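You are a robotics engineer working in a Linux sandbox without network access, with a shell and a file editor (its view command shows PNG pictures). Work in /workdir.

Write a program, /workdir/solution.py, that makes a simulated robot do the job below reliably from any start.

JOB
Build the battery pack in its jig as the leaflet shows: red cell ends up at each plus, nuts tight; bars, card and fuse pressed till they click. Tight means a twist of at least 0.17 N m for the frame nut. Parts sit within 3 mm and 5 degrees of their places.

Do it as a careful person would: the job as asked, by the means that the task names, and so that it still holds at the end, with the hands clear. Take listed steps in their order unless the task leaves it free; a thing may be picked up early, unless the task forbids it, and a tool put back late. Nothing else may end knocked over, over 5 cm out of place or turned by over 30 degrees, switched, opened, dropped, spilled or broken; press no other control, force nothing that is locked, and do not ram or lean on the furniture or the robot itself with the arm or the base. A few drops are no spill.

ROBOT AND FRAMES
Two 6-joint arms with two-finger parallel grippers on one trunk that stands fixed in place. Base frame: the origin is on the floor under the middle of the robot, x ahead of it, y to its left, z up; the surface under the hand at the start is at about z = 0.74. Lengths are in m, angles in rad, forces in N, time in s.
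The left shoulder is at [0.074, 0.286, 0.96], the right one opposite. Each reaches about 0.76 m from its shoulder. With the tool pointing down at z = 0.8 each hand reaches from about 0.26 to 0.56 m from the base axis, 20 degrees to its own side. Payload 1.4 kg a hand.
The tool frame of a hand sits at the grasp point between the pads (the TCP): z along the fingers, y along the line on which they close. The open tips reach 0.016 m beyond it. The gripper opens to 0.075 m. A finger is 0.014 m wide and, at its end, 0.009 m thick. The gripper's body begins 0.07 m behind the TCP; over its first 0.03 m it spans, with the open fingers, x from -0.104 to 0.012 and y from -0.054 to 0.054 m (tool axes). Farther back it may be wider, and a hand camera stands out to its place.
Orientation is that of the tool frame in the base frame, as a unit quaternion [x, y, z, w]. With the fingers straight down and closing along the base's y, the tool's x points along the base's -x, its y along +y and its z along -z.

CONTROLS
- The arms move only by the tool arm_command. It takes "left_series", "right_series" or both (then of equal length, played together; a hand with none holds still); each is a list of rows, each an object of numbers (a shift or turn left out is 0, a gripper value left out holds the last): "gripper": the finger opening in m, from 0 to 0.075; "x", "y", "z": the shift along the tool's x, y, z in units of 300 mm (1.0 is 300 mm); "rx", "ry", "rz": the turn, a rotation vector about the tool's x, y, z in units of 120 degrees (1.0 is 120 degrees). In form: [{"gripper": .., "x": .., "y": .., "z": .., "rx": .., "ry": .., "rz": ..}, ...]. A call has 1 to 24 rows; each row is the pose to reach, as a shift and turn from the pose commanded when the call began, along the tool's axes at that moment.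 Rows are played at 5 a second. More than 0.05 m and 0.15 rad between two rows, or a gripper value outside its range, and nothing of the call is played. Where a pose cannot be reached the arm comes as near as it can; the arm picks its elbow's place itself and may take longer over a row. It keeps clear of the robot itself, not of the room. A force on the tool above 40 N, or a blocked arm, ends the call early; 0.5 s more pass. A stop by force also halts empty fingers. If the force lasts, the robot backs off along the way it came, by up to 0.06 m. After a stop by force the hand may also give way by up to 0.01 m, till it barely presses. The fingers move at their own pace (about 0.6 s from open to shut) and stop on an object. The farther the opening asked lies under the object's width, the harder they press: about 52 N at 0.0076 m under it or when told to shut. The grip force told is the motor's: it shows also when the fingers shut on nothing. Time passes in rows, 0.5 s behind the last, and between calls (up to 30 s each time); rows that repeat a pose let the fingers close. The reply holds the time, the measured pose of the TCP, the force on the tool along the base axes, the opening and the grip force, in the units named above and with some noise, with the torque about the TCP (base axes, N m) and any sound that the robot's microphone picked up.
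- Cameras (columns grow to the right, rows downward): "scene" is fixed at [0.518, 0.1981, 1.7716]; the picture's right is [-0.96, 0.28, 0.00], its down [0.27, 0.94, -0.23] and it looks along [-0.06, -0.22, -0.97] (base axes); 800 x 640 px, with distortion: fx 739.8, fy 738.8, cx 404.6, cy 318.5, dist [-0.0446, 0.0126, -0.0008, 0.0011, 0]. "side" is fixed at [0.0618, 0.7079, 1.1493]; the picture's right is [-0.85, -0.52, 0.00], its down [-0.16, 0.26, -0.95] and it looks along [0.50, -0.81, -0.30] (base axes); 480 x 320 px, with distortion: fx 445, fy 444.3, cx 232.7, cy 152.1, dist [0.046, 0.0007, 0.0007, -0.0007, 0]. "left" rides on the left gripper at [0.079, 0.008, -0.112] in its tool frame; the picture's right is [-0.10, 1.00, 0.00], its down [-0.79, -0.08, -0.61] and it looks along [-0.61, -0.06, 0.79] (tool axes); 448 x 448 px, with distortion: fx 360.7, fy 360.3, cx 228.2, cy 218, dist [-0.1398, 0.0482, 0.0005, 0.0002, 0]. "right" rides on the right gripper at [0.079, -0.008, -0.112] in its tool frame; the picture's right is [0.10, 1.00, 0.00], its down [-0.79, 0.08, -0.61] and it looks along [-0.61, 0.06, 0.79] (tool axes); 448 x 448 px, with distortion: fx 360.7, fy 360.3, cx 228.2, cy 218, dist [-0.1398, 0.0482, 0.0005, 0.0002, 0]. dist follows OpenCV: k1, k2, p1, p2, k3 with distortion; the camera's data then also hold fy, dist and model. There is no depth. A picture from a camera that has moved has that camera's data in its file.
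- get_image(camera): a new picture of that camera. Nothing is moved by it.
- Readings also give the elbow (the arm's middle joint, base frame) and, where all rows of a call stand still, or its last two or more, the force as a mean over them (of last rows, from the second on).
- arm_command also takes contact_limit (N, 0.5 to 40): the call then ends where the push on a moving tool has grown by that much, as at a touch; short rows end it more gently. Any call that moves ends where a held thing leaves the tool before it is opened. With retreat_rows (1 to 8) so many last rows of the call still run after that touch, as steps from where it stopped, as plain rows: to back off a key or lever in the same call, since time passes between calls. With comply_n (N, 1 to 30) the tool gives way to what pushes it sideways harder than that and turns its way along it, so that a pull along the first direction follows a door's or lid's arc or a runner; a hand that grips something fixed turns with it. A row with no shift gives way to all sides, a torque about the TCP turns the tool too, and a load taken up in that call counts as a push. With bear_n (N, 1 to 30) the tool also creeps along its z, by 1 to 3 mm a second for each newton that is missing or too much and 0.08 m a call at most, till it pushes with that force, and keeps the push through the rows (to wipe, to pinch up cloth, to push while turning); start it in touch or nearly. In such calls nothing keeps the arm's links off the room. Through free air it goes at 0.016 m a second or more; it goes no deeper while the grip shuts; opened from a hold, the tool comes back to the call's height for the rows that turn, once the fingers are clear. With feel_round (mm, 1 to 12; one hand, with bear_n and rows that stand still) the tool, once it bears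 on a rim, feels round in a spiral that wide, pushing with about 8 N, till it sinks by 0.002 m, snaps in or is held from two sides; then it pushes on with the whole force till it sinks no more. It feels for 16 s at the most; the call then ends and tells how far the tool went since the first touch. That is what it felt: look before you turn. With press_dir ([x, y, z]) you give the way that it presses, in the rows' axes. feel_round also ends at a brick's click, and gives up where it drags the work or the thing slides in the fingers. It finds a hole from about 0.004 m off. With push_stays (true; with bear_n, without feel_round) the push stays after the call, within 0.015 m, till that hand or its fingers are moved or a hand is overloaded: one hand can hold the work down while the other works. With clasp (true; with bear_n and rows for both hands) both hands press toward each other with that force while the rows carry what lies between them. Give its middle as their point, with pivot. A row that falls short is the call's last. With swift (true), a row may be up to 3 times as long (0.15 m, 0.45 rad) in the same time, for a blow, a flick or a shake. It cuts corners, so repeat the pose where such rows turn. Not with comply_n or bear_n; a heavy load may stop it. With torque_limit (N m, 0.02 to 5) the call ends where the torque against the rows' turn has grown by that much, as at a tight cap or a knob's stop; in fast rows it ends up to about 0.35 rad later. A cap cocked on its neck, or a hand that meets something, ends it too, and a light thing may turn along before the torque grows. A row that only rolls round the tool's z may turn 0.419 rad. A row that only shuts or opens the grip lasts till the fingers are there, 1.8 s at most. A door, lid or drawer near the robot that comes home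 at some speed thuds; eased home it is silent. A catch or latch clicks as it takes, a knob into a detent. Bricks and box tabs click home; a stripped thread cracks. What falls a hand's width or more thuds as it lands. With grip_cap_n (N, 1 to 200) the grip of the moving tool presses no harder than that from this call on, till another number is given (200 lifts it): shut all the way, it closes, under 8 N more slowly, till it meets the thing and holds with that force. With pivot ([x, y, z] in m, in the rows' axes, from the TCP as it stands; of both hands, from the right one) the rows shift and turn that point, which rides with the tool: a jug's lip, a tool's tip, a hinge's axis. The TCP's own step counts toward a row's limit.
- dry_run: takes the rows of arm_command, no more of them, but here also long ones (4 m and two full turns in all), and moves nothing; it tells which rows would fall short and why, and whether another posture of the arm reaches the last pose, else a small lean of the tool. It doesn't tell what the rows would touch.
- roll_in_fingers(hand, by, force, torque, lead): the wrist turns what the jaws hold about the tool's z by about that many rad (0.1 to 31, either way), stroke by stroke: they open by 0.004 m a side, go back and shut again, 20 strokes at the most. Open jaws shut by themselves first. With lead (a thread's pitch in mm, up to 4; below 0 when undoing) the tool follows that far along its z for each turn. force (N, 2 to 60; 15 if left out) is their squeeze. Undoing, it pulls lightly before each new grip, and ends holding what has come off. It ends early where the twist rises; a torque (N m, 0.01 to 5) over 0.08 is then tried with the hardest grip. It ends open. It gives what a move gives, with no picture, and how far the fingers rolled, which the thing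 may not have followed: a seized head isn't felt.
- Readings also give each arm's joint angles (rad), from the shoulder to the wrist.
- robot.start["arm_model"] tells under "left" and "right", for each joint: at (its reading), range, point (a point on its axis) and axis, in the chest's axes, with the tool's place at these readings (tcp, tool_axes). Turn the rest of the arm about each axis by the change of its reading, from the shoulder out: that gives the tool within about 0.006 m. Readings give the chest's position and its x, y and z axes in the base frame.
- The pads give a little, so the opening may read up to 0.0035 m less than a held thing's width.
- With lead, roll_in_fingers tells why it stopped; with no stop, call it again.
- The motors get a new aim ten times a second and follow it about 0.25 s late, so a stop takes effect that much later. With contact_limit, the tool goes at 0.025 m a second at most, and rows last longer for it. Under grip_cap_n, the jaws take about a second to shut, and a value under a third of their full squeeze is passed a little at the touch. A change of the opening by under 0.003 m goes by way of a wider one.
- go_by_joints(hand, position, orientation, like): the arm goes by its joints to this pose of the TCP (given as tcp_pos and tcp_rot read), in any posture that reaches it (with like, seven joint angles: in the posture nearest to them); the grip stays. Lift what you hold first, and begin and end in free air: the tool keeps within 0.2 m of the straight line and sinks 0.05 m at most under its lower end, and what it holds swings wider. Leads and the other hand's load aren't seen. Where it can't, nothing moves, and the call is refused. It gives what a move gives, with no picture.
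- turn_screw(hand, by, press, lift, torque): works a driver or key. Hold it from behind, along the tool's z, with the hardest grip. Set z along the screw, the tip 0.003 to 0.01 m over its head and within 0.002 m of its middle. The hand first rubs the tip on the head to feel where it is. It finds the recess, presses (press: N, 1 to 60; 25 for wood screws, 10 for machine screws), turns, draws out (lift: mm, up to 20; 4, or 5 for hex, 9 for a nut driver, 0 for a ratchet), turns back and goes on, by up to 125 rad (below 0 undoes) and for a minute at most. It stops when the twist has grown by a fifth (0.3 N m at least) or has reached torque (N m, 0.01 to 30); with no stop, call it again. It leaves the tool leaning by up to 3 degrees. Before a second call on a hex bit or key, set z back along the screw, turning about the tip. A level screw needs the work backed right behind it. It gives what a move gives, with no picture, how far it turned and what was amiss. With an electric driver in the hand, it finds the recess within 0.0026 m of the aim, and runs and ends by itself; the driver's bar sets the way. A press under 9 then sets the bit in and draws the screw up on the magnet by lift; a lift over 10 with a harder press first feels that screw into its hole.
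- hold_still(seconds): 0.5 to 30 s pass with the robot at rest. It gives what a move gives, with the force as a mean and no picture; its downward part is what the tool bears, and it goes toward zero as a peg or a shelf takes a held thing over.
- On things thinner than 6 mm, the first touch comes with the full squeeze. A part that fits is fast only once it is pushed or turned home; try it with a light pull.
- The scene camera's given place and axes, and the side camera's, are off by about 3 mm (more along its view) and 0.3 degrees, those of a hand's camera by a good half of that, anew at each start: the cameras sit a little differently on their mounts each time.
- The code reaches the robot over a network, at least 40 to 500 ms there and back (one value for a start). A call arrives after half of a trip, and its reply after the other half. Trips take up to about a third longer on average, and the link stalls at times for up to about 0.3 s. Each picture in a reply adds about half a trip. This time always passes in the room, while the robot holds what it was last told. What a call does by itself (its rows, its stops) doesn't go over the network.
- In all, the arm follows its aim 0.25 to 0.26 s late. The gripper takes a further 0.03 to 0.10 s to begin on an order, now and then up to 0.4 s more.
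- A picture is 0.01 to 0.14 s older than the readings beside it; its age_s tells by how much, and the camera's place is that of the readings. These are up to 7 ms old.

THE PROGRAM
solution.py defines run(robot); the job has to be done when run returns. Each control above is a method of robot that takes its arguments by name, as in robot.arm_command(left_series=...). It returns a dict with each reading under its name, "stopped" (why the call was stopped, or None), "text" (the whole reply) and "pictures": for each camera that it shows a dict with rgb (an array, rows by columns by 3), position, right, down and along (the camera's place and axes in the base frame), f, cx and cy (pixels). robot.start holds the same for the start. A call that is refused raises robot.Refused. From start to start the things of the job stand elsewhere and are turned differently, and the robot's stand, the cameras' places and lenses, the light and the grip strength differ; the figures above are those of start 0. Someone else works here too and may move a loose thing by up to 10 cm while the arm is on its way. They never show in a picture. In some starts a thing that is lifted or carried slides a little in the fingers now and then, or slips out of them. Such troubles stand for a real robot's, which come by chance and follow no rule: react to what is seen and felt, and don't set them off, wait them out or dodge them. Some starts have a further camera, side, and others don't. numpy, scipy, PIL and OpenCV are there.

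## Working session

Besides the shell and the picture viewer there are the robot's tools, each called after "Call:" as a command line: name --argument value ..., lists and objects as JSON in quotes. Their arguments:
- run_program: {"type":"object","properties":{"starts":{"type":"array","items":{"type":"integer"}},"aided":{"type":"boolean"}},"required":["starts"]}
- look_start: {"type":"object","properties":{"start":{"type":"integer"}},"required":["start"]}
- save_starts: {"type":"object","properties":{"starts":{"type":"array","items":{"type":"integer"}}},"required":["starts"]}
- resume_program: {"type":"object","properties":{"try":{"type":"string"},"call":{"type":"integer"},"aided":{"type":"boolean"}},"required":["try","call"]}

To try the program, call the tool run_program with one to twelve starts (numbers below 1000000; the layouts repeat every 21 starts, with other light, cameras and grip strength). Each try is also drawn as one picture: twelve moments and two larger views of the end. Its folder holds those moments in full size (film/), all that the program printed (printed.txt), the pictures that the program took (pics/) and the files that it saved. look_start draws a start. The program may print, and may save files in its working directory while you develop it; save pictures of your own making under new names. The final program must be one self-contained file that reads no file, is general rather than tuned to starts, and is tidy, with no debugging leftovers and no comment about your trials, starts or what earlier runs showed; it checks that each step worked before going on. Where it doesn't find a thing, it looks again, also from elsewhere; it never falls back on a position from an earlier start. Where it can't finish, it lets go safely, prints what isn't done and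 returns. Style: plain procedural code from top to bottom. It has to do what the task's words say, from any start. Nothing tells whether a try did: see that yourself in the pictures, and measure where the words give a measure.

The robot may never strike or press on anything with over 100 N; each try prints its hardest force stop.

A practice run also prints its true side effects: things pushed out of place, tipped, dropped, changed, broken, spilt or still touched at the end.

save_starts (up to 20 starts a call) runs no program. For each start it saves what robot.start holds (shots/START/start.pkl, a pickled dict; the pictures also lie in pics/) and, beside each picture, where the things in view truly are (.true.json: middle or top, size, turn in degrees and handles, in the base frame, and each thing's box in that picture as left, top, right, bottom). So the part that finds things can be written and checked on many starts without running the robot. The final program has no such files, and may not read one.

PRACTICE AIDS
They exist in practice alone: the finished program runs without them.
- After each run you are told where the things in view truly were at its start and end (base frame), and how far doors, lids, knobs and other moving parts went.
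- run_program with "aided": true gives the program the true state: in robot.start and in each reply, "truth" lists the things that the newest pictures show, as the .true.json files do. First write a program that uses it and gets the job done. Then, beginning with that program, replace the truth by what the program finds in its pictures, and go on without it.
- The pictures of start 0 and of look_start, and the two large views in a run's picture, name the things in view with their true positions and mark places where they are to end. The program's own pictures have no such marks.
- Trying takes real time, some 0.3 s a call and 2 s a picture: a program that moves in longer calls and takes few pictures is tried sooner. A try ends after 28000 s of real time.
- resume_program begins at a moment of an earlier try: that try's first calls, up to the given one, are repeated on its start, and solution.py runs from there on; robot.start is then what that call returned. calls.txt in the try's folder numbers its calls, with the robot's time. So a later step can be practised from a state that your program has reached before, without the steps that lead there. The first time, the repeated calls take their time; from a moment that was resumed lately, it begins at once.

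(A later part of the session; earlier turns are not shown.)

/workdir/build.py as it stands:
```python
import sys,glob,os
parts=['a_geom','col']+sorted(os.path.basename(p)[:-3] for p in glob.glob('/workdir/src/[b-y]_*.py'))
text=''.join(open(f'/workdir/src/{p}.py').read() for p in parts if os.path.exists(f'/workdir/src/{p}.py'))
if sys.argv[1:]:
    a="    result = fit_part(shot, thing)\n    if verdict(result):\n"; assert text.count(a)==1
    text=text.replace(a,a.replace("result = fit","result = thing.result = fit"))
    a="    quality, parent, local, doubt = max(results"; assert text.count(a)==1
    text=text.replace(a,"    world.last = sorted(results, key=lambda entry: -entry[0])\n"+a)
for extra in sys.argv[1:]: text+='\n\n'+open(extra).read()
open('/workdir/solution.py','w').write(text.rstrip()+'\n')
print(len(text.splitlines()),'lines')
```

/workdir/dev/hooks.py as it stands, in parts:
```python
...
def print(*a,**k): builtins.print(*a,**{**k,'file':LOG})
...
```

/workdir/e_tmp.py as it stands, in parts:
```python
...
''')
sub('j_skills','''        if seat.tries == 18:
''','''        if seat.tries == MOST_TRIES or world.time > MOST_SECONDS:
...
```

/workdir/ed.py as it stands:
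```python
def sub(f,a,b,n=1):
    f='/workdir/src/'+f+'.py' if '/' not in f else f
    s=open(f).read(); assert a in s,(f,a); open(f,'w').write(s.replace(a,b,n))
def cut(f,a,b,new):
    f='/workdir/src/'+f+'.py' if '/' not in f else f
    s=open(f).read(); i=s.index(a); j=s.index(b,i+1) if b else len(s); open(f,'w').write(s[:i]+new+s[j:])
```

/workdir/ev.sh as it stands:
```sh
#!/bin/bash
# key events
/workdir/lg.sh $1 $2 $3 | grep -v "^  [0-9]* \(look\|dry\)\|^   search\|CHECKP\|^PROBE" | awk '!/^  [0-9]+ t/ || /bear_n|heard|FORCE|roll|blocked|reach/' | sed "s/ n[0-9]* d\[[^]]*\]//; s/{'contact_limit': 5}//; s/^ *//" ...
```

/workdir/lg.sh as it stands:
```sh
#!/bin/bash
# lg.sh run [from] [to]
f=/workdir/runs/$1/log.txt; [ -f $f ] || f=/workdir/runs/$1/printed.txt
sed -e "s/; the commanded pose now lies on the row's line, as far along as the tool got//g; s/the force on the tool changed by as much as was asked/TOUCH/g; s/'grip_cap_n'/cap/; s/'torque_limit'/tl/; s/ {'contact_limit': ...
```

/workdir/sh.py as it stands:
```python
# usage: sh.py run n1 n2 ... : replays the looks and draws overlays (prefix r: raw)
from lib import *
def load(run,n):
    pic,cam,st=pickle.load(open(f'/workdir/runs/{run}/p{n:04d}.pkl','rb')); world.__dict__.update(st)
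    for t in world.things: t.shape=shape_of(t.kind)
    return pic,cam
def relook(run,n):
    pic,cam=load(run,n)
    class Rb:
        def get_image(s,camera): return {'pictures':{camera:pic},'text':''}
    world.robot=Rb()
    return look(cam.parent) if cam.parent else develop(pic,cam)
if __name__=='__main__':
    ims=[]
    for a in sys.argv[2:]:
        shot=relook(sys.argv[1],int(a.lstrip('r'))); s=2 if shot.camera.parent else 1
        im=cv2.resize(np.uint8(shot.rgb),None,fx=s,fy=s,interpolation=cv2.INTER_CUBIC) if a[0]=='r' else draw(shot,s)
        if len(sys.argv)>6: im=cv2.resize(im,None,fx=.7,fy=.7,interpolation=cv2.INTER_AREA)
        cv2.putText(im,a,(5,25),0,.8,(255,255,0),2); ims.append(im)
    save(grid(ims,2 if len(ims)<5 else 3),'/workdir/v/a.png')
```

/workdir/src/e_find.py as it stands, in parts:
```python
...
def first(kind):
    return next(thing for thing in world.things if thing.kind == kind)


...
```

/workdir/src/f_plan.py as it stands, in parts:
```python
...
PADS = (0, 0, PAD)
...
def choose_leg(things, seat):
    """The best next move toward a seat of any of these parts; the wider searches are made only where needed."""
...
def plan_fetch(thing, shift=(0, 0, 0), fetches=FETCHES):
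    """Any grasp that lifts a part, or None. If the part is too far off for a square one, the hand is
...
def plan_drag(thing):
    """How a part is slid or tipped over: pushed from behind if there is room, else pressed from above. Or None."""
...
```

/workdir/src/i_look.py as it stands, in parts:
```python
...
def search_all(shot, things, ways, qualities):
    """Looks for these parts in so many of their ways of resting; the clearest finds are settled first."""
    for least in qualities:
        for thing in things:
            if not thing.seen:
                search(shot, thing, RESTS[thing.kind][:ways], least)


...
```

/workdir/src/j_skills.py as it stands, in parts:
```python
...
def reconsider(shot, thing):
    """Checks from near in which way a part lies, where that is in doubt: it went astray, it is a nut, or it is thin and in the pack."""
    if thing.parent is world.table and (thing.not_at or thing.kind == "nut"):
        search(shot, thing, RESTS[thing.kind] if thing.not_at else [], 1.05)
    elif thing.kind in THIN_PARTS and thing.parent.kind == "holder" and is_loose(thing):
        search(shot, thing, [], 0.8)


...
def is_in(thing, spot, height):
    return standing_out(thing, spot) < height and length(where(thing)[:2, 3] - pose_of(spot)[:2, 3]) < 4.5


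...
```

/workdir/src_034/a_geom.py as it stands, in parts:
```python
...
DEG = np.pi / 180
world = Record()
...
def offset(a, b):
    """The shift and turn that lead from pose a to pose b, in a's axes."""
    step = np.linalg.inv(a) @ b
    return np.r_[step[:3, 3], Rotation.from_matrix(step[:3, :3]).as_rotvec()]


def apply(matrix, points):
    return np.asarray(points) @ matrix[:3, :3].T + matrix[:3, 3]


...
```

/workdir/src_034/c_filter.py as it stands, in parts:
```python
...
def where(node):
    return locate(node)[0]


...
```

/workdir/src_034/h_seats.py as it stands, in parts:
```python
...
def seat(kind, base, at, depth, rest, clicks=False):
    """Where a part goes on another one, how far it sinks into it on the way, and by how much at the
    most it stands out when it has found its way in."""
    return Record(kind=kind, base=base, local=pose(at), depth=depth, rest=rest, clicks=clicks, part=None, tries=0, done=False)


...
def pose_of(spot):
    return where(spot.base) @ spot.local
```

View /workdir/v/a.png

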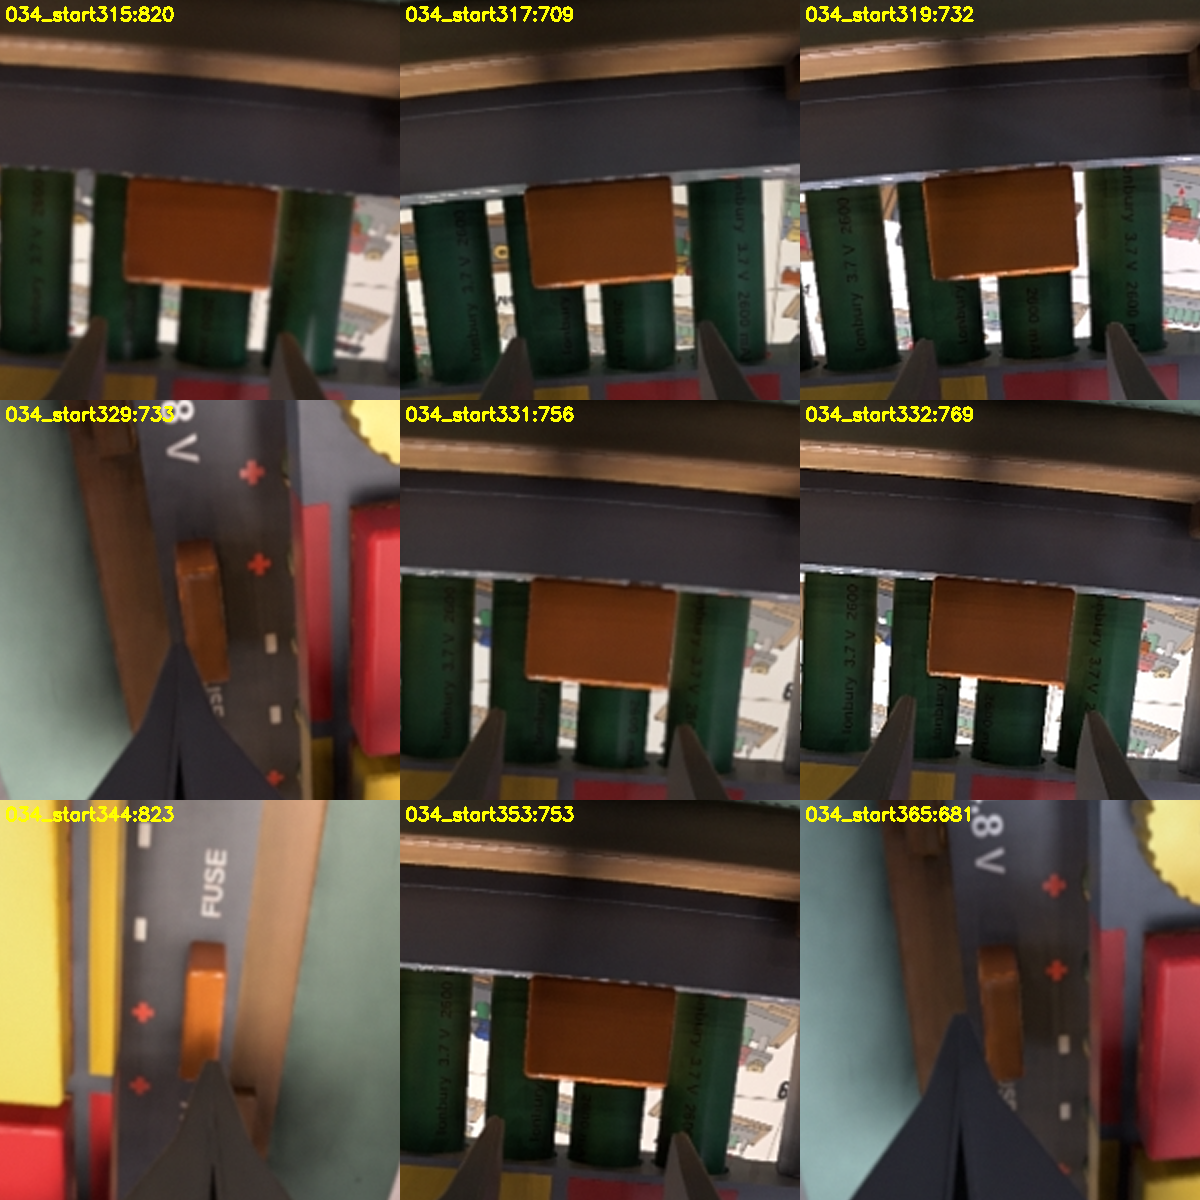

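```bash
cd /workdir && cat > lint.py <<'EOF'
import ast,builtins,symtable,sys
src=open('/workdir/solution.py').read(); top=symtable.symtable(src,'s','exec')
defined={s.get_name() for s in top.get_symbols() if s.is_assigned() or s.is_imported() or s.is_namespace()}
used=set()
def walk(t):
    for s in t.get_symbols():
        if s.is_referenced() and (s.is_global() or t is top): used.add(s.get_name())
        if t.get_type()=='function' and s.is_local() and not s.is_referenced() and not s.get_name().startswith(('_','.')) and not any(s.get_name() in c.get_identifiers() for c in t.get_children()): print('unused local',t.get_name(),s.get_name())
    for c in t.get_children(): walk(c)
walk(top)
print('undefined',used-defined-set(dir(builtins))); print('unused',defined-used)
print('longest',max(map(len,src.splitlines())))
EOF
python build.py; python lint.py; for b in 029 032 033; do for d in runs/${b}_start*; do s=${d##*start}; echo $b $s L$((s%21)) $(tail -1 $d/log.txt | grep -o "NOT DONE.*") tr $(grep -c TROUBLE $d/log.txt); done; done
```

```text
2307 lines
unused local screws x
unused local screws y
unused local screws level
unused local faces_of step
unused local faces_of sign
unused local faces_of level
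unused local hand_blocks gap
unused local hand_blocks side
unused local gradients smooth
unused local known left_out
unused local hand_skin side
unused local hand_skin need
unused local grips_of body
unused local stands_for depth
unused local plan seat
unused local plan_fetch rolled
unused local ways_onto top
unused local ways_onto near
unused local round_nut nut
unused local plan_strokes tools
unused local rows_for origin
unused local spaced marks
unused local genexpr end
unused local astray shot
unused local stroke axis
unused local stroke start
undefined set()
unused {'run', 'STRIPES'}
longest 138
029 126 L0 NOT DONE: ['fuse'] real 4204 tr 31
029 127 L1 NOT DONE: [] real 3251 tr 2
029 128 L2 NOT DONE: [] real 3713 tr 7
029 130 L4 NOT DONE: [] real 3119 tr 1
029 131 L5 NOT DONE: ['fuse'] real 4172 tr 27
029 133 L7 NOT DONE: ['frame', 'nut', 'nut', 'blue bar', 'yellow bar', 'red bar', 'card', 'fuse'] real 4200 tr 13
029 134 L8 NOT DONE: ['fuse'] real 3917 tr 19
029 135 L9 NOT DONE: ['fuse'] real 4224 tr 5
029 137 L11 NOT DONE: ['card', 'fuse'] real 4201 tr 13
029 139 L13 NOT DONE: [] real 3249 tr 1
029 140 L14 NOT DONE: ['card', 'fuse'] real 4201 tr 6
029 143 L17 NOT DONE: ['minus cell', 'frame', 'nut', 'nut', 'blue bar', 'yellow bar', 'red bar', 'card', 'fuse'] real 2202 tr 18
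032 294 L0 NOT DONE: ['card', 'fuse'] real 3449 tr 18
032 295 L1 NOT DONE: [] real 2276 tr 2
032 296 L2 NOT DONE: ['frame', 'nut', 'nut', 'blue bar', 'yellow bar', 'red bar', 'card', 'fuse'] real 4036 tr 17
032 297 L3 NOT DONE: [] real 2647 tr 3
032 298 L4 NOT DONE: ['plus cell', 'minus cell', 'minus cell', 'minus cell', 'minus cell', 'frame', 'nut', 'nut', 'blue bar', 'yellow bar', 'red bar', 'card', 'fuse'] real 1227 tr 0
032 299 L5 NOT DONE: [] real 2378 tr 2
032 300 L6 NOT DONE: [] real 1993 tr 0
032 301 L7 NOT DONE: ['blue bar', 'yellow bar', 'red bar', 'card', 'fuse'] real 2610 tr 16
032 302 L8 NOT DONE: ['fuse'] real 3761 tr 17
032 303 L9 NOT DONE: [] real 2247 tr 1
032 304 L10 NOT DONE: [] real 2232 tr 1
032 305 L11 NOT DONE: [] real 2447 tr 2
033 306 L12 NOT DONE: [] real 2676 tr 1
033 307 L13 NOT DONE: [] real 2700 tr 1
033 308 L14 NOT DONE: [] real 2537 tr 1
033 309 L15 NOT DONE: [] real 2645 tr 2
033 310 L16 NOT DONE: ['fuse'] real 3604 tr 15
033 311 L17 NOT DONE: ['yellow bar', 'red bar', 'card', 'fuse'] real 3283 tr 5
033 312 L18 NOT DONE: [] real 2632 tr 0
033 313 L19 NOT DONE: [] real 2534 tr 0
033 314 L20 NOT DONE: [] real 2762 tr 1
033 320 L5 NOT DONE: [] real 2673 tr 1
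033 323 L8 NOT DONE: ['fuse'] real 3615 tr 6
033 326 L11 NOT DONE: [] real 2977 tr 4
```

```bash
cd /workdir && grep -n "STRIPES" src/*.py; cat y7.py z3.py; W=170 ./ev.sh 034_start347 | tail -62 | head -50
```

```text
src/b_parts.py:40:STRIPES = (((47, 88), "red"), (43, "yellow"), ((-88, -47), "blue"))
src/b_parts.py:56:    + [box((a * 10.85, a * 15.25), y, skin(12.3), colour) for a in BOTH for y, colour in STRIPES]
src/b_parts.py:57:    + [box(skin(a * 15.15), y, (0, 12.3), colour) for a in BOTH for y, colour in STRIPES],
from z3 import *
import lib
pit=lambda M:round(np.arctan2(-M[2,0],-M[2,2])/DEG)
yaw=lambda M:round(np.arctan2(M[0,1],M[1,1])/-DEG)
run,n,kind=sys.argv[1],int(sys.argv[2]),sys.argv[3]
for at in sys.argv[4:] or [None]:
  load(run,n); t=first(kind); s=next(s for s in world.seats if s.kind==kind)
  if at: x,y,a=map(float,at.split(',')); t.local=np.linalg.inv(where(world.table))@pose((x,y,table_level()),(0,0,a*DEG))@resting(t.shape,RESTS[kind][0])
  for _ in range(5):
    t0=time.time(); print(where(t)[:3,3],where(t)[:3,1],end=' ')
    p=choose_leg([t],s)
    if p: print('PICK',p.arm.name,p.cost,pit(where(t)@p.grip),p.spot.base.kind); break
    w=plan_fetch(t)
    if w: M=where(t)@w.grip; print('FETCH',w.roll,w.skew,w.arm.name,pit(M),yaw(M),apply(w.hold,PADS),apply(w.grip,PADS),w.opening,strain(w.arm,M),M[:3,2],round(time.time()-t0,1)); break
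    w=plan_drag(t)
    if not w: print('none'); break
    M=where(t)@w.tool; print('DRAG',w.pressed,w.arm.name,w.shift,pit(M),yaw(M),apply(w.tool,(0,0,TIP)),round(time.time()-t0,1)); t.local=pose(w.shift*(1-8/length(w.shift)))@t.local
from lib import *
def load(run,n=None):
    ps=sorted(int(p[-8:-4]) for p in glob.glob(f'runs/{run}/p????.pkl')); n=ps[-1] if n is None else min(ps,key=lambda p:abs(p-n))
    picture,camera,st=pickle.load(open(f'runs/{run}/p{n:04d}.pkl','rb'))
    world.__dict__.update(st)
    for t in world.things: t.shape=shape_of(t.kind)
    return picture,camera,n
if __name__=='__main__':
    for a in sys.argv[2:]:
        print(load(sys.argv[1],int(a))[2])
        for t in world.things: print('  ',t.kind,t.found,t.parent.kind,where(t)[:3,3].round(),round(where(t)[2,2],2),t.seen,t.misses,len(t.not_at))
lower fuse [-0.3 0.6 12.5] -> [0.0 0.2 -0.6][-0.2 0.1 0.2]
PICK w28 to holder lean 0.27 fuse right at[376.8 -295.0 744.4] cost 23.6 pitch -10/80 pad[-5.2 0 26.0]
AIM [-1.2 0] 12.2
lower fuse [-2.5 0.2 14.6] -> [-0.4 0.7 9.5][0.8 14.6 -0.6]
in? True fuse out 10.0 [-0.2 0.3 9.1][0.6 14.6 -0.6]
in? False fuse out 9.9 [-2.0 0.3 9.1][0.6 14.9 -0.4]
PICK w28 to holder lean 0.17 fuse right at[352.4 37.3 767.6] cost 24.4 pitch 60/75 pad[-3.0 0 26.0]
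TROUBLE the fuse holds against a pull
CLEAR HANDS
in? False fuse out 11.6 [-3.1 1.1 10.7][0.8 14.8 0.3]
PICK w28 to holder lean 0.17 fuse right at[351.4 38.3 769.3] cost 36.1 pitch 60/75 pad[-3.0 0 26.0]
LOSE fuse [353.7 37.3 770.2]
TROUBLE the fingers missed the fuse
CLEAR HANDS
in? False fuse out 16.6 [-6.8 1.1 16.0][0.4 91.3 -0.1]
LOSE fuse [347.6 38.2 774.7]
TROUBLE the fuse cannot be reached
CLEAR HANDS
in? False fuse out -13.6 [-13.8 -632.8 -14.9][-67.9 70.0 67.7]
LOSE fuse [338.0 -595.4 744.4]
TROUBLE the fuse cannot be reached
CLEAR HANDS
in? False fuse out 16.2 [-6.8 0.2 15.7][-0.2 90.1 0.5]
LOSE fuse [347.3 37.7 774.2]
TROUBLE the fuse cannot be reached
CLEAR HANDS
in? False fuse out -13.6 [-14.1 -632.2 -14.9][-67.7 70.1 67.6]
LOSE fuse [337.0 -594.5 744.5]
TROUBLE the fuse cannot be reached
CLEAR HANDS
TROUBLE no fuse is to be seen
CLEAR HANDS
in? False fuse out -13.5 [-13.4 -632.4 -14.9][-67.9 70.0 67.8]
LOSE fuse [336.8 -594.6 744.5]
TROUBLE the fuse cannot be reached
CLEAR HANDS
in? False fuse out 16.2 [-6.2 0.9 15.6][0.6 90.0 -0.2]
LOSE fuse [347.9 38.7 774.1]
TROUBLE the fuse cannot be reached
CLEAR HANDS
in? False fuse out -13.5 [89.0 -631.7 -14.8][-67.6 70.3 67.6]
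LOSE fuse [439.6 -594.4 744.4]
TROUBLE the fuse cannot be reached
CLEAR HANDS
in? False fuse out -13.5 [90.0 -632.1 -14.8][-68.8 69.5 68.8]
LOSE fuse [440.7 -594.6 744.4]
TROUBLE the fuse cannot be reached
CLEAR HANDS
in? False fuse out -13.5 [90.0 -632.1 -14.8][-68.8 69.4 68.9]
LOSE fuse [440.8 -594.4 744.4]
```

```bash
cd /workdir && W=230 ./lg.sh 034_start347 | grep -n "PICK w28 to holder lean 0.27" ; W=230 ./lg.sh 034_start347 | awk '/PICK w28 to holder lean 0.27/{f=1} f' | head -75; cat lib.py; cat a1.py
```

```text
780:PICK w28 to holder lean 0.27 fuse right at[376.8 -295.0 744.4] cost 23.6 pitch -10/80 pad[-5.2 0 26.0]
PICK w28 to holder lean 0.27 fuse right at[376.8 -295.0 744.4] cost 23.6 pitch -10/80 pad[-5.2 0 26.0]
  658 t1296 r n6 d[0.8 11.1 11.4] got[-0.1 13.9 13.7] F[-0.3 0 1.1] gap34.3  
  659 t1298 r n3 d[0 0 0] got[-0.7 -0.2 -0.7] F[-1.8 -0.7 0] gap42.3  
  660 look r hand [-0.4 -0.8 -0.8 0.3 -0.2 -0.1] fuse 0.99/0.95[0.0 0.4 0.3 0 0 0]
  661 t1300 r n4 d[0.2 -2.4 -22.3] got[2.0 -0.4 -22.2] F[0.3 -0.5 1.4] gap42.3  
  662 look r hand [0 -0.3 -0.5 0.1 -0.1 -0.2] 
  663 t1303 r n4 d[-1.9 -1.9 -20.4] got[-2.4 -2.1 -20.2] F[0.8 -0.2 1.0] gap42.3  
  664 t1304 r n2 d[0.7 0.6 -0.1] got[-0.1 0.7 -0.9] F[-2.0 -0.3 1.9] gap42.3  
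  665 t1305 r n2 d[0.8 -0.1 0.8] got[1.4 0.1 0.5] F[0.8 -0.1 -0.4] gap42.3  
  666 t1306 r n3 d[0 0 0] got[0.1 -0.4 0.5] F[0.6 0.4 -0.1] gap27.6  
  667 t1308 r n4 d[0.1 0.3 39.9] got[1.2 -1.6 39.5] F[0.0 -0.4 -2.0] gap27.6  
  668 t1315 r n24 d[-46.9 315.5 70.0] got[-49.7 317.3 69.6] F[-0.7 0.1 1.2] gap27.6  
  669 t1316 r n3 d[-0.4 -0.3 -39.5] got[0.4 -1.4 -38.6] F[-0.5 0 1.4] gap27.6  
    AIM [-1.2 0] 12.2
  670 look r hand [-0.4 -1.4 1.0 0.4 -0.2 0] holder 0.83/0.48[1.4 -0.9 0.2 0 0.1 0.1] card 0.59/0.65[-0.6 0.3 0.2 0.1 0 0] plus cell 0.62/0.62[-0.4 0 0.1 0.1 0.2 0] red bar 0.76/0.95[0.8 1.0 -0.2 0 0 -0.1] fuse 0.84/0.85[-0.6 -0.1
  671 t1319 r n3 d[1.2 0.8 -14.3] got[1.4 0.9 -13.3] F[-0.9 1.3 0.7] gap27.6  
  672 look r hand [0.1 1.0 -0.2 0 0.1 -0.2] holder 0.87/0.46[-0.2 1.1 0.3 0 0 0.1] fuse 0.80/0.84[-0.3 0 0 0.1 0.1 0]
  673 t1321 r n2 d[0.1 -0.3 -3.1] got[-0.4 -0.3 -3.3] F[0.4 -0.8 1.0] gap27.6  
  674 t1323 r n10 d[-0.2 0 -11.9] got[1.2 1.2 -5.6] F[-0.9 -0.5 -0.5] gap27.6 TOUCH TOUCH
  675 t1325 r n5 d[-0.1 0 -6.3] got[0.5 -1.0 0.5] F[0.9 1.1 -0.8] gap27.6 {'contact_limit': 7} TOUCH TOUCH
      lower fuse [-2.5 0.2 14.6] -> [-0.4 0.7 9.5][0.8 14.6 -0.6]
  676 look r hand [0.4 0 0.4 0.1 0 -0.2] card 0.66/0.81[-0.5 0.3 0.2 0.1 0 0.1] fuse 0.75/0.84[-0.2 0 0 0 0.2 0]
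      in? True fuse out 10.0 [-0.2 0.3 9.1][0.6 14.6 -0.6]
  677 t1328 r n3 d[0 0 0] got[-1.0 -0.3 -0.1] F[-0.1 -0.5 -1.0] gap34.6  
  678 t1329 r n3 d[0.0 0 24.9] got[0.3 0.5 24.3] F[0.4 -0.6 -1.9] gap34.6  
  679 look r hand [1.2 -0.4 0.2 0.1 -0.1 -0.3] fuse 0.67/0.72[-0.9 0 -0.3 0 0.2 0]
   search fuse 0.8 True [((1.16), '[353.2 37.3 767.6]', (1.0)), ((1.08), '[354.3 37.0 762.5]', (1.0))]
      in? False fuse out 9.9 [-2.0 0.3 9.1][0.6 14.9 -0.4]
      in? False fuse out 9.9 [-2.0 0.3 9.1][0.6 14.9 -0.4]
PICK w28 to holder lean 0.17 fuse right at[352.4 37.3 767.6] cost 24.4 pitch 60/75 pad[-3.0 0 26.0]
  681 t1337 r n5 d[1.2 0.5 17.6] got[0.8 -0.5 19.3] F[0.6 -0.8 1.5] gap34.6  
  682 t1339 r n3 d[0 0 0] got[0.0 -0.1 -0.2] F[-0.2 0.6 1.1] gap42.6  
  683 look r hand [-0.1 -0.2 0.5 0.1 0 0] fuse 0.76/0.76[-0.7 0 -0.1 -0.1 0 0.3]
  684 t1342 r n4 d[-1.1 1.4 -21.5] got[-1.4 1.4 -21.5] F[0.5 0.3 0.9] gap42.6  
  685 look r hand [-0.5 -0.9 1.1 0.3 -0.1 -0.2] 
  686 t1344 r n3 d[-1.0 0.9 -19.7] got[-0.9 1.0 -18.7] F[0.3 -0.5 1.7] gap42.6  
  687 t1345 r n3 d[0.0 0 0] got[-0.8 0.6 -1.4] F[-0.9 -2.1 1.0] gap27.4  
  688 t1347 r n11 d[0.0 0 7.0] got[0.1 -0.4 0.5] F[1.2 0.1 -0.6] gap27.4 {'contact_limit': 3} TOUCH TOUCH
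  689 t1349 r n10 d[-0.1 0.4 6.5] got[-0.2 0.4 0.4] F[-0.2 -1.6 -0.6] gap27.4 {'contact_limit': 3} TOUCH TOUCH
  690 t1351 r n9 d[0.1 0 6.1] got[0.3 -0.4 1.5] F[-0.4 -1.5 1.6] gap27.4 {'contact_limit': 3} TOUCH TOUCH
  691 t1352 r n7 d[-0.2 0.4 4.6] got[0.9 -0.6 0.2] F[-0.3 1.5 -0.4] gap27.4 {'contact_limit': 3} TOUCH TOUCH
  692 t1353 r n7 d[-1.1 1.0 4.4] got[-0.7 0.7 0.3] F[-1.2 -1.6 0.5] gap27.4 {'contact_limit': 3} TOUCH TOUCH
  693 t1355 r n3 d[0.0 0 0] got[0.6 -0.8 -0.1] F[0.4 0.8 -0.2] gap34.8  
TROUBLE the fuse holds against a pull
CLEAR HANDS
  694 t1357 r n4 d[0.1 0 39.9] got[0.4 0.1 38.2] F[0.6 -0.4 -1.8] gap34.8  
      in? False fuse out 11.6 [-3.1 1.1 10.7][0.8 14.8 0.3]
      in? False fuse out 11.6 [-3.1 1.1 10.7][0.8 14.8 0.3]
PICK w28 to holder lean 0.17 fuse right at[351.4 38.3 769.3] cost 36.1 pitch 60/75 pad[-3.0 0 26.0]
  696 t1362 r n3 d[-0.3 0.5 0.8] got[-1.2 1.8 2.3] F[-0.3 0.2 0.9] gap34.8  
  697 t1364 r n3 d[0 0 0] got[0.2 -0.1 0.1] F[-0.4 -0.2 0.5] gap42.4  
  698 look r hand [0.1 -1.1 1.2 0.3 0 0.1] fuse 0.66/0.90[2.1 -0.9 1.1 -0.6 -1.3 -0.3]
  699 t1366 r n4 d[1.1 -0.8 -20.5] got[-0.1 0 -20.1] F[-0.5 0.2 1.9] gap42.4  
  700 look r hand [-0.3 -0.2 1.1 0.2 0 -0.1] fuse 0.77/0.73[-0.2 -0.1 0.4 -0.3 -0.8 -0.7]
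  701 t1369 r n4 d[-0.2 -1.0 -20.1] got[-0.2 -1.0 -20.6] F[0.1 -1.2 1.2] gap42.4  
  702 t1370 r n3 d[0 0 0] got[0.6 -1.3 -0.6] F[0.0 -0.1 -0.1] gap0.2  
  703 t1372 r n3 d[0.0 0 0] got[0.1 -0.1 0] F[0.2 0.9 -0.4] gap42.5  
LOSE fuse [353.7 37.3 770.2]
TROUBLE the fingers missed the fuse
CLEAR HANDS
  704 t1374 r n4 d[0.1 0 39.9] got[-0.1 0.8 39.8] F[0.5 -0.1 -2.0] gap42.5  
  706 t1379 r n21 d[-143.4 -585.1 137.7] got[-144.9 -585.2 137.6] F[0.4 -1.2 -1.1] gap42.5  
   search fuse 1.25 None [((0.84), '[403.0 97.5 762.6]', (0.0)), ((0.79), '[501.1 -297.0 746.1]', (1.0))]
   search fuse 1 None [((0.84), '[403.0 97.5 762.6]', (0.0)), ((0.79), '[501.1 -297.0 746.1]', (1.0))]
  708 t1391 l n18 d[56.7 -548.6 -93.1] got[57.4 -547.8 -92.2] F[0.7 -0.7 0] gap0.0  
  709 t1393 l n3 d[0 0 0] got[-0.6 -0.1 0.1] F[0.8 -1.0 0.2] gap74.9  
  710 look l hand [-0.3 -0.9 -1.9 0.3 -0.1 0.1] 
   search fuse 1.05 True [((1.05), '[341.1 37.1 774.3]', (0.0)), ((0.99), '[354.3 37.1 767.6]', (1.0))]
  711 t1400 l n18 d[-55.7 548.2 90.9] got[-54.6 549.2 87.7] F[1.6 1.8 1.3] gap74.9  
      in? False fuse out 16.6 [-6.8 1.1 16.0][0.4 91.3 -0.1]
LOSE fuse [347.6 38.2 774.7]
TROUBLE the fuse cannot be reached
CLEAR HANDS
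   search fuse 1.25 None [((0.81), '[403.0 97.5 762.6]', (0.0)), ((0.79), '[501.1 -297.0 746.1]', (1.0))]
   search fuse 1 None [((0.81), '[403.0 97.5 762.6]', (0.0)), ((0.79), '[501.1 -297.0 746.1]', (1.0))]
import pickle,time,sys,os,glob
def source(parts):
    return ''.join(open(f'/workdir/src/{p}.py').read() for p in parts)
PARTS=['a_geom','col']+sorted(os.path.basename(p)[:-3] for p in glob.glob('/workdir/src/[b-y]_*.py'))
for p in PARTS: exec(compile(open(f'/workdir/src/{p}.py').read(),p+'.py','exec'))
from PIL import Image
np.set_printoptions(linewidth=200,suppress=True,precision=2)
def save(a,p): Image.fromarray(a).save(p)
def grid(ims,n):
    h=max(i.shape[0] for i in ims); w=max(i.shape[1] for i in ims)
    out=np.zeros((h*((len(ims)+n-1)//n),w*n,3),np.uint8)
    for k,i in enumerate(ims): out[(k//n)*h:(k//n)*h+i.shape[0],(k%n)*w:(k%n)*w+i.shape[1]]=i
    return out
def getviews(run):
    L,s=pickle.load(open(f'/workdir/runs/{run}/log.pkl','rb')); V=[]
    for l in L:
        if 'pic' in l[2]:
            c=dict(l[2]['pic']); c['name']=l[1]['camera']; c['state']=l[2]['state']; V.append(c)
    return V,s
def logged(c):
    for a in world.arms:
        note_pose(a,camera_pose(c)@np.linalg.inv(a.mount) if a.name==c['name'] else read_pose(c['state'],a.name)); a.gap=1000*c['state'][a.name+'_finger_gap']
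    return develop(c,world.scene if c['name']=='scene' else [a for a in world.arms if a.name==c['name']][0].camera)
def draw(shot,s=2,extra=()):
    im=cv2.resize(np.uint8(shot.rgb),None,fx=s,fy=s,interpolation=cv2.INTER_CUBIC)
    cs,_=cv2.findContours(cv2.resize(shot.mask,None,fx=s,fy=s),cv2.RETR_LIST,cv2.CHAIN_APPROX_NONE); cv2.drawContours(im,cs,-1,(0,255,255),1)
    pl=placed(known())+list(extra)
    if pl:
        sg=in_sight(shot,where(shot.camera),pl,pl)
        for p in pixels_of(shot,sg.edges[:,:3]): cv2.circle(im,tuple(np.round(((p+.5)*s-.5)*16).astype(int)),9,(255,0,255),-1,cv2.LINE_AA,4)
    return im
def logrun(k): return getviews(f'008_start{k}' if k<12 else f'009_start{k}')
from z3 import *
import lib
pit=lambda M:round(np.arctan2(-M[2,0],-M[2,2])/DEG)
run,n=sys.argv[1],int(sys.argv[2])
pic,cam,n=load(run,n); t=first('fuse'); seat=world.seats[-1]
print(n,where(t)[:3,3],where(first('holder'))[:3,3])
t.grips,room=grips_of('fuse'),room_around(t)
for lean in LEANS['fuse']:
    st=check_room(t,station_at(t,spot_on(first('holder'),seat.local,seat.depth,seat.rest,lean),room,0),room)
    for a in (0,1):
        c=st.costs[a]+t.grips.costs; idx=np.argsort(c.ravel())[:4]
        print(lean,st.toll,a,[(round(float(c.ravel()[i]),1),pit(st.place@symmetries('fuse')[i//c.shape[1]]@t.grips.tools[i%c.shape[1]]),apply(t.grips.tools[i%c.shape[1]],PADS)[[0,2]].round(1).tolist()) for i in idx if np.isfinite(c.ravel()[i])])
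t0=time.time(); p=plan(t,seat,True); print(p.cost,p.arm.name,pit(where(t)@p.grip),pose_of(p.spot)[:3,3],len(free_spots(t,ON_BACK,room)),time.time()-t0)
```

```bash
cd /workdir && for f in runs/029_start126 runs/032_start294 runs/033_start306 runs/034_start315; do grep -A5 "^def is_waiting" $f/solution.py | tail -3;  grep -A4 "^def spot_on" $f/solution.py | tail -2; done; for d in runs/03[34]_start*; do W=150 ./ev.sh ${d##runs/} | awk -v d=$d '/PICK w.* to holder lean -?0.[12]/{print d; f=1} /SEAT/{f=0} f{print; if(++n>16) exit}' ; done | grep -v "CLEAR\|AIM" | cut -c1-130 | head -150
```

```text
    return bool(thing) and thing.found and is_in(thing, seat.spot, seat.rest) and (seat.presses < 4 or thing.kind == "nut")


    return Record(base=base, local=local, depth=depth, rest=rest, held=held, short=4 * bool(lean))

    return bool(thing) and (has_clicked(seat) or thing.found and is_in(thing, seat.spot, seat.rest)
                            and (seat.presses < 4 or thing.kind == "nut"))

    return Record(base=base, local=local, depth=depth, rest=rest + 4 * abs(lean), lean=lean, held=held, short=4 * bool(lean))

    return bool(thing) and (has_clicked(seat) or thing.found and is_in(thing, seat.spot, seat.rest)
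                            and (seat.presses < 4 or thing.kind == "nut"))

    return Record(base=base, local=local, depth=depth, rest=rest + 4 * abs(lean), lean=lean, held=held, short=4 * bool(lean))

    return bool(thing) and (has_clicked(seat) or thing.found and is_in(thing, seat.spot, seat.rest)
                            and (seat.presses < 4 or thing.kind == "nut"))

    return Record(base=base, local=local, depth=depth, rest=rest + 6 * abs(lean), lean=lean, held=held, short=4 * bool(lean))

runs/033_start308
PICK w6 to holder lean -0.16 card right at[447.4 -390.2 745.1] cost 48.2 legs 1 pitch 5/5 pad[0.0 0 35.5]
lower card [0.3 -0.4 16.6] -> [1.0 0.2 5.7][-0.3 -9.2 0]
in? True card out 5.6 [0.1 0.7 5.1][-0.4 -9.0 0.1]
in? True card out 1.9 [-0.4 0 1.7][-0.2 0.3 0.1]
THUMB card right z [-0.  0. -1.] x [-0. -1. -0.]
638 t1158 r got[0.2 0.1 -3.4] F[-0.3 0.2 2.0] gap0.0 TOUCH heard: snap TOUCH
runs/033_start308
PICK w9 to holder lean 0.17 fuse right at[447.7 -391.4 748.4] cost 48.2 legs 1 pitch 5/5 pad[0.0 0 26.0]
lower fuse [0.2 -0.2 14.4] -> [0.1 -1.3 9.3][0.1 -9.6 0]
701 t1292 r got[-0.1 -0.3 -4.2] F[-1.4 2.1 11.2] gap7.5 {'bear_n': 8, 'feel_round': 4}   [-0.0002, 0, -0.0029]
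bear_down fuse [0.1 -1.3 9.3] -> [1.7 -1.4 6.3][0.1 -10.8 0.1]
SLID fuse 1.4
in? True fuse out 6.7 [-1.6 -1.0 5.9][1.2 -9.8 0.1]
in? True fuse out 3.6 [-1.2 0.5 3.5][0.6 0.1 0]
THUMB fuse right z [-0.  0. -1.] x [-0. -1. -0.]
718 t1317 r got[0.0 -2.7 -6.2] F[-2.4 3.0 26.0] gap0.0 {'bear_n': 25}  heard: snap
runs/033_start310
PICK w28 to holder lean 0.17 fuse right at[297.0 98.9 755.9] cost 21.4 legs 1 pitch 19/70 pad[-7.6 0 26.0]
TROUBLE the fuse is not where it was
in? True fuse out -2.7 [-0.8 0 -2.9][-0.9 -0.8 179.8]
THUMB fuse left z [-0. -0. -1.] x [-0.  1. -0.]
820 t1690 l got[-0.4 1.0 -3.6] F[-3.3 -2.2 24.9] gap0.0 {'bear_n': 25} 
TROUBLE the fuse is not fast in its place
in? False fuse out 8.1 [2.3 -7.2 4.5][0.4 26.3 177.1]
PICK w28 to holder lean 0.00 fuse right at[350.0 121.3 764.0] cost 8.4 legs 1 pitch 55/55 pad[-5.2 0 26.0]
LOSE fuse [349.7 121.1 764.1]
TROUBLE the fuse is not where it was
in? True fuse out -1.8 [-1.5 -1.2 -1.9][-0.9 0.1 179.9]
THUMB fuse left z [ 0. -0. -1.] x [-0.  1. -0.]
TROUBLE the fuse is not where it was
runs/033_start313
PICK w28 to holder lean -0.17 fuse right at[379.8 -374.6 742.2] cost 15.6 legs 1 pitch -15/75 pad[5.2 0 22.0]
lower fuse [-1.8 -0.3 14.0] -> [-0.3 -1.0 8.6][-0.2 9.3 -0.4]
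in? True fuse out 8.2 [-0.2 0 7.6][-0.2 9.5 -0.3]
in? True fuse out 8.4 [-1.9 0.2 7.7][0.6 10.3 -0.4]
THUMB fuse right z [ 0.  0. -1.] x [-0. -1. -0.]
696 t1345 r got[-3.6 -0.3 -1.8] F[1.8 2.8 5.2] gap0.0 {'bear_n': 4} 
698 t1351 r got[0.7 -1.7 -7.6] F[-3.0 -0.2 21.2] gap0.0 {'bear_n': 25}  heard: snap
runs/033_start320
PICK w28 to holder lean 0.27 fuse right at[357.4 -310.9 744.1] cost 23.7 legs 1 pitch -10/80 pad[-5.2 0 26.0]
lower fuse [-2.3 0.1 14.1] -> [-0.3 0.5 7.9][0.2 14.4 -0.1]
in? True fuse out 9.4 [-0.4 0.1 8.7][0.1 14.7 -0.2]
in? False fuse out 9.8 [-1.9 0.3 9.0][-0.2 15.4 0.4]
runs/033_start320
PICK w28 to holder lean 0.17 fuse right at[349.4 -41.2 767.2] cost 24.8 legs 1 pitch 59/75 pad[-3.0 0 26.0]
lower fuse [-1.7 0.3 14.3] -> [-1.2 -0.5 5.6][0 9.3 -0.1]
in? True fuse out 7.7 [-2.1 0.3 7.1][-0.1 9.6 0]
in? True fuse out 7.9 [-1.0 0.3 7.3][-0.3 8.7 0.6]
THUMB fuse left z [ 0. -0. -1.] x [-0.  1. -0.]
699 t1335 l got[-1.7 -1.2 0.1] F[0.6 -3.0 5.0] gap0.3 {'bear_n': 4} 
702 t1342 l got[1.3 2.1 -5.7] F[-5.9 1.2 25.5] gap0.3 {'bear_n': 25} 
TROUBLE the fuse is not fast in its place
in? True fuse out 3.2 [0.6 0.3 3.1][0 -1.0 0.2]
THUMB fuse right z [-0.  0. -1.] x [-0. -1. -0.]
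runs/033_start323
PICK w6 to holder lean -0.16 card right at[444.0 -406.4 741.9] cost 48.3 legs 1 pitch 6/5 pad[0.0 0 35.5]
lower card [0.5 1.0 17.6] -> [-0.5 0.4 14.1][-0.1 -9.3 0.1]
670 t1212 r got[-1.4 0.6 -8.9] F[0.0 0.7 2.3] gap5.5 {'bear_n': 8, 'feel_round': 4} SANK  [-0.0015, 0.0009, -0.0085] SANK
bear_down card [-0.5 0.4 14.1] -> [-0.7 0 5.5][-1.3 -10.1 0.1]
in? True card out 6.3 [-0.2 -0.1 5.4][-1.2 -10.0 0.2]
in? True card out 1.7 [-0.8 0.3 1.6][0.1 0.8 0.4]
THUMB card right z [ 0.  0. -1.] x [-0. -1. -0.]
684 t1229 r got[-0.1 -0.3 -4.4] F[0.1 0.8 2.0] gap0.0 TOUCH heard: snap TOUCH
runs/033_start323
PICK w9 to holder lean -0.17 fuse right at[444.3 -408.3 745.1] cost 48.2 legs 1 pitch 5/5 pad[0.0 0 26.0]
lower fuse [1.0 0.1 14.5] -> [1.6 0.5 12.6][0.0 -9.9 -0.1]
731 t1327 r got[-0.5 0 -1.1] F[1.7 1.4 8.4] gap7.7 {'bear_n': 8, 'feel_round': 4}   [0.0002, 0.0001, -0.0003]
bear_down fuse [1.6 0.5 12.6] -> [3.1 2.1 12.2][0.2 -12.4 0.2]
in? False fuse out 14.7 [2.6 0.5 14.0][0.1 -11.7 0]
lower fuse [0.8 -0.5 16.4] -> [1.0 -1.4 13.8][-0.4 -9.7 -0.1]
runs/033_start326
PICK w28 to holder lean 0.17 fuse right at[456.0 -5.2 743.7] cost 21.7 legs 1 pitch 40/-50 pad[-7.6 0 22.0]
lower fuse [-1.5 -0.5 14.6] -> [1.2 -0.3 8.9][-0.3 8.2 0]
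in? True fuse out 8.7 [-0.9 -0.4 8.1][-0.4 8.4 -0.1]
in? True fuse out 8.6 [-0.6 0 8.2][0 7.7 0]
THUMB fuse left z [ 0. -0. -1.] x [-0.  1. -0.]
828 t1516 l got[-2.6 -0.9 -0.7] F[1.8 -3.3 6.0] gap0.0 {'bear_n': 4} 
832 t1524 l got[1.4 2.1 -4.6] F[-4.9 3.6 24.0] gap0.0 {'bear_n': 25} 
TROUBLE the fuse is not fast in its place
in? True fuse out 3.2 [0.7 0.2 3.1][0.3 -0.8 0.2]
THUMB fuse right z [ 0.  0. -1.] x [-0. -1. -0.]
852 t1558 r got[0.3 -2.1 -9.4] F[-2.7 2.7 24.8] gap0.1 {'bear_n': 25}  heard: snap
runs/034_start329
PICK w6 to holder lean -0.16 card right at[453.3 -425.2 742.0] cost 48.2 pitch 6/5 pad[0.0 0 35.5]
lower card [-0.8 -0.1 17.3] -> [0.4 1.6 5.3][0.5 -9.1 0.1]
in? True card out 6.1 [0.3 0.5 5.6][0.4 -9.3 0]
in? True card out 1.8 [-0.3 0.1 1.7][-0.2 0.2 0.6]
THUMB card right z [-0.  0. -1.] x [ 0.17 -0.98 -0.  ]
643 t1148 r got[0.2 -0.1 -3.1] F[0.1 -0.1 1.9] gap0.0 TOUCH heard: snap TOUCH
runs/034_start329
PICK w9 to holder lean 0.17 fuse right at[453.3 -427.3 745.3] cost 51.4 pitch 10/10 pad[0.0 0 26.0]
lower fuse [-0.3 0.3 14.4] -> [0.8 0.9 6.9][-0.2 -10.0 0.2]
in? True fuse out 7.6 [-0.1 0.2 7.0][-0.3 -9.9 0.1]
in? True fuse out 6.0 [-1.0 1.0 5.7][-0.2 -2.4 1.1]
THUMB fuse left z [ 0. -0. -1.] x [-0.  1. -0.]
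726 t1291 l got[1.2 1.0 -1.1] F[-2.0 2.9 4.7] gap0.4 {'bear_n': 4} 
728 t1296 l got[-0.3 1.8 -9.3] F[-3.2 -2.3 25.3] gap0.4 {'bear_n': 25}  heard: snap
runs/034_start344
PICK w6 to holder lean -0.16 card right at[448.3 -409.9 737.7] cost 48.3 pitch 5/5 pad[0.0 0 35.5]
lower card [-0.6 -0.3 17.2] -> [0.3 -0.4 13.1][0.0 -9.4 -0.3]
724 t1352 r got[-4.8 -1.6 -2.8] F[2.5 2.2 6.4] gap5.5 {'bear_n': 8, 'feel_round': 4}   [-0.0026, -0.0005, -0.0018]
bear_down card [0.3 -0.4 13.1] -> [0.6 -0.7 11.2][1.8 -13.9 0.7]
in? False card out 13.7 [-0.2 1.3 12.5][2.1 -14.1 1.0]
SLID card 1.4
lower card [-2.2 -0.3 17.1] -> [0.6 0.7 13.2][0.3 -9.4 0.1]
735 t1383 r got[0.8 1.2 -8.6] F[-0.7 -1.3 2.2] gap5.5 {'bear_n': 8, 'feel_round': 4} SANK  [0.0008, 0.0012, -0.0082] SANK
bear_down card [0.6 0.7 13.2] -> [2.2 2.3 4.6][1.5 -10.6 0.6]
in? True card out 6.0 [0.6 2.9 5.1][1.3 -10.6 0.3]
in? True card out 1.5 [-0.5 0.2 1.4][-0.2 0.2 0.1]
THUMB card right z [-0.  0. -1.] x [-0. -1. -0.]
749 t1402 r got[0.2 0 -3.4] F[1.9 0.3 1.9] gap0.0 TOUCH heard: snap TOUCH
runs/034_start344
PICK w9 to holder lean -0.17 fuse right at[450.1 -410.5 741.3] cost 48.5 pitch 10/10 pad[0.0 0 29.0]
runs/034_start347
PICK w28 to holder lean 0.27 fuse right at[376.8 -295.0 744.4] cost 23.6 pitch -10/80 pad[-5.2 0 26.0]
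lower fuse [-2.5 0.2 14.6] -> [-0.4 0.7 9.5][0.8 14.6 -0.6]
in? True fuse out 10.0 [-0.2 0.3 9.1][0.6 14.6 -0.6]
in? False fuse out 9.9 [-2.0 0.3 9.1][0.6 14.9 -0.4]
runs/034_start347
PICK w28 to holder lean 0.17 fuse right at[352.4 37.3 767.6] cost 24.4 pitch 60/75 pad[-3.0 0 26.0]
TROUBLE the fuse holds against a pull
in? False fuse out 11.6 [-3.1 1.1 10.7][0.8 14.8 0.3]
runs/034_start347
PICK w28 to holder lean 0.17 fuse right at[351.4 38.3 769.3] cost 36.1 pitch 60/75 pad[-3.0 0 26.0]
LOSE fuse [353.7 37.3 770.2]
TROUBLE the fingers missed the fuse
in? False fuse out 16.6 [-6.8 1.1 16.0][0.4 91.3 -0.1]
LOSE fuse [347.6 38.2 774.7]
TROUBLE the fuse cannot be reached
runs/034_start365
PICK w6 to holder lean -0.16 card right at[453.2 -430.5 743.0] cost 48.3 pitch 6/5 pad[0.0 0 35.5]
lower card [-1.1 -0.3 17.6] -> [1.1 0.1 5.5][0.0 -9.6 -0.3]
in? True card out 6.4 [0.4 1.8 6.0][0.2 -9.6 0.1]
in? True card out 1.6 [-0.3 0.3 1.5][0.2 0.5 -0.1]
THUMB card right z [ 0.  0. -1.] x [-0. -1. -0.]
607 t1085 r got[-0.4 0.4 -3.6] F[0.0 -0.8 2.0] gap0.0 TOUCH heard: snap TOUCH
runs/034_start365
PICK w9 to holder lean -0.17 fuse right at[453.4 -432.0 746.2] cost 48.6 pitch 5/5 pad[0.0 0 29.0]
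lower fuse [-0.8 -0.1 14.2] -> [-0.4 -0.9 12.0][0.1 -9.6 0]
658 t1184 r got[-0.6 -0.7 -8.3] F[0.6 -0.1 9.1] gap7.6 {'bear_n': 8, 'feel_round': 4}   [0.0005, -0.0013, -0.0069]
bear_down fuse [-0.4 -0.9 12.0] -> [0.0 -0.6 4.8][0.1 -10.8 -0.1]
in? True fuse out 6.3 [0 -0.2 5.6][0.2 -11.1 0]
in? True fuse out 4.2 [-0.4 0.7 4.1][0.1 -0.5 0.2]
THUMB fuse left z [-0. -0. -1.] x [-0.  1. -0.]
675 t1215 l got[0.5 2.3 -9.9] F[-3.0 -1.5 25.6] gap0.3 {'bear_n': 25}  heard: snap
```

```bash
cd /workdir && python - <<'EOF'
from ed import *
sub('j_skills','thing.found and is_in(thing, seat.spot, seat.rest)','thing.found and is_in(thing, seat.spot, seat.spot.rest)')
EOF
cat > t9.py <<'EOF'
from sh import *
pit=lambda M:round(np.arctan2(-M[2,0],-M[2,2])/DEG)
for n in 698,700,710:
    shot=relook('034_start347',n); t=first('fuse'); s=world.seats[-1]
    t0=time.time()
    if n<710: reconsider(shot,t)
    else: t.seen=None; search_all(shot,[t],None,[1.05])
    print(n,t.found,t.seen,t.parent.kind,offset(pose_of(s.spot),where(t))*[1,1,1,57,57,57],round(time.time()-t0,1))
    p=choose_leg([t],s)
    if p: print('PICK',p.arm.name,p.cost,pit(where(t)@p.grip),p.width,apply(p.grip,PADS),p.spot.base.kind,p.spot.lean); continue
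    w=plan_fetch(t)
    if w: print('FETCH',w.roll,w.skew); continue
    print(plan_drag(t))
EOF
OMP_NUM_THREADS=1 python t9.py
```

```text
698 True True holder [-0.06  0.35 10.93  0.36 39.16  0.03] 0.4
None
700 True True holder [-0.18  0.16 11.1   0.12 39.91  0.04] 0.4
None
710 True True holder [-0.29  0.96 11.19  1.36 38.23  0.47] 1.7
None
```

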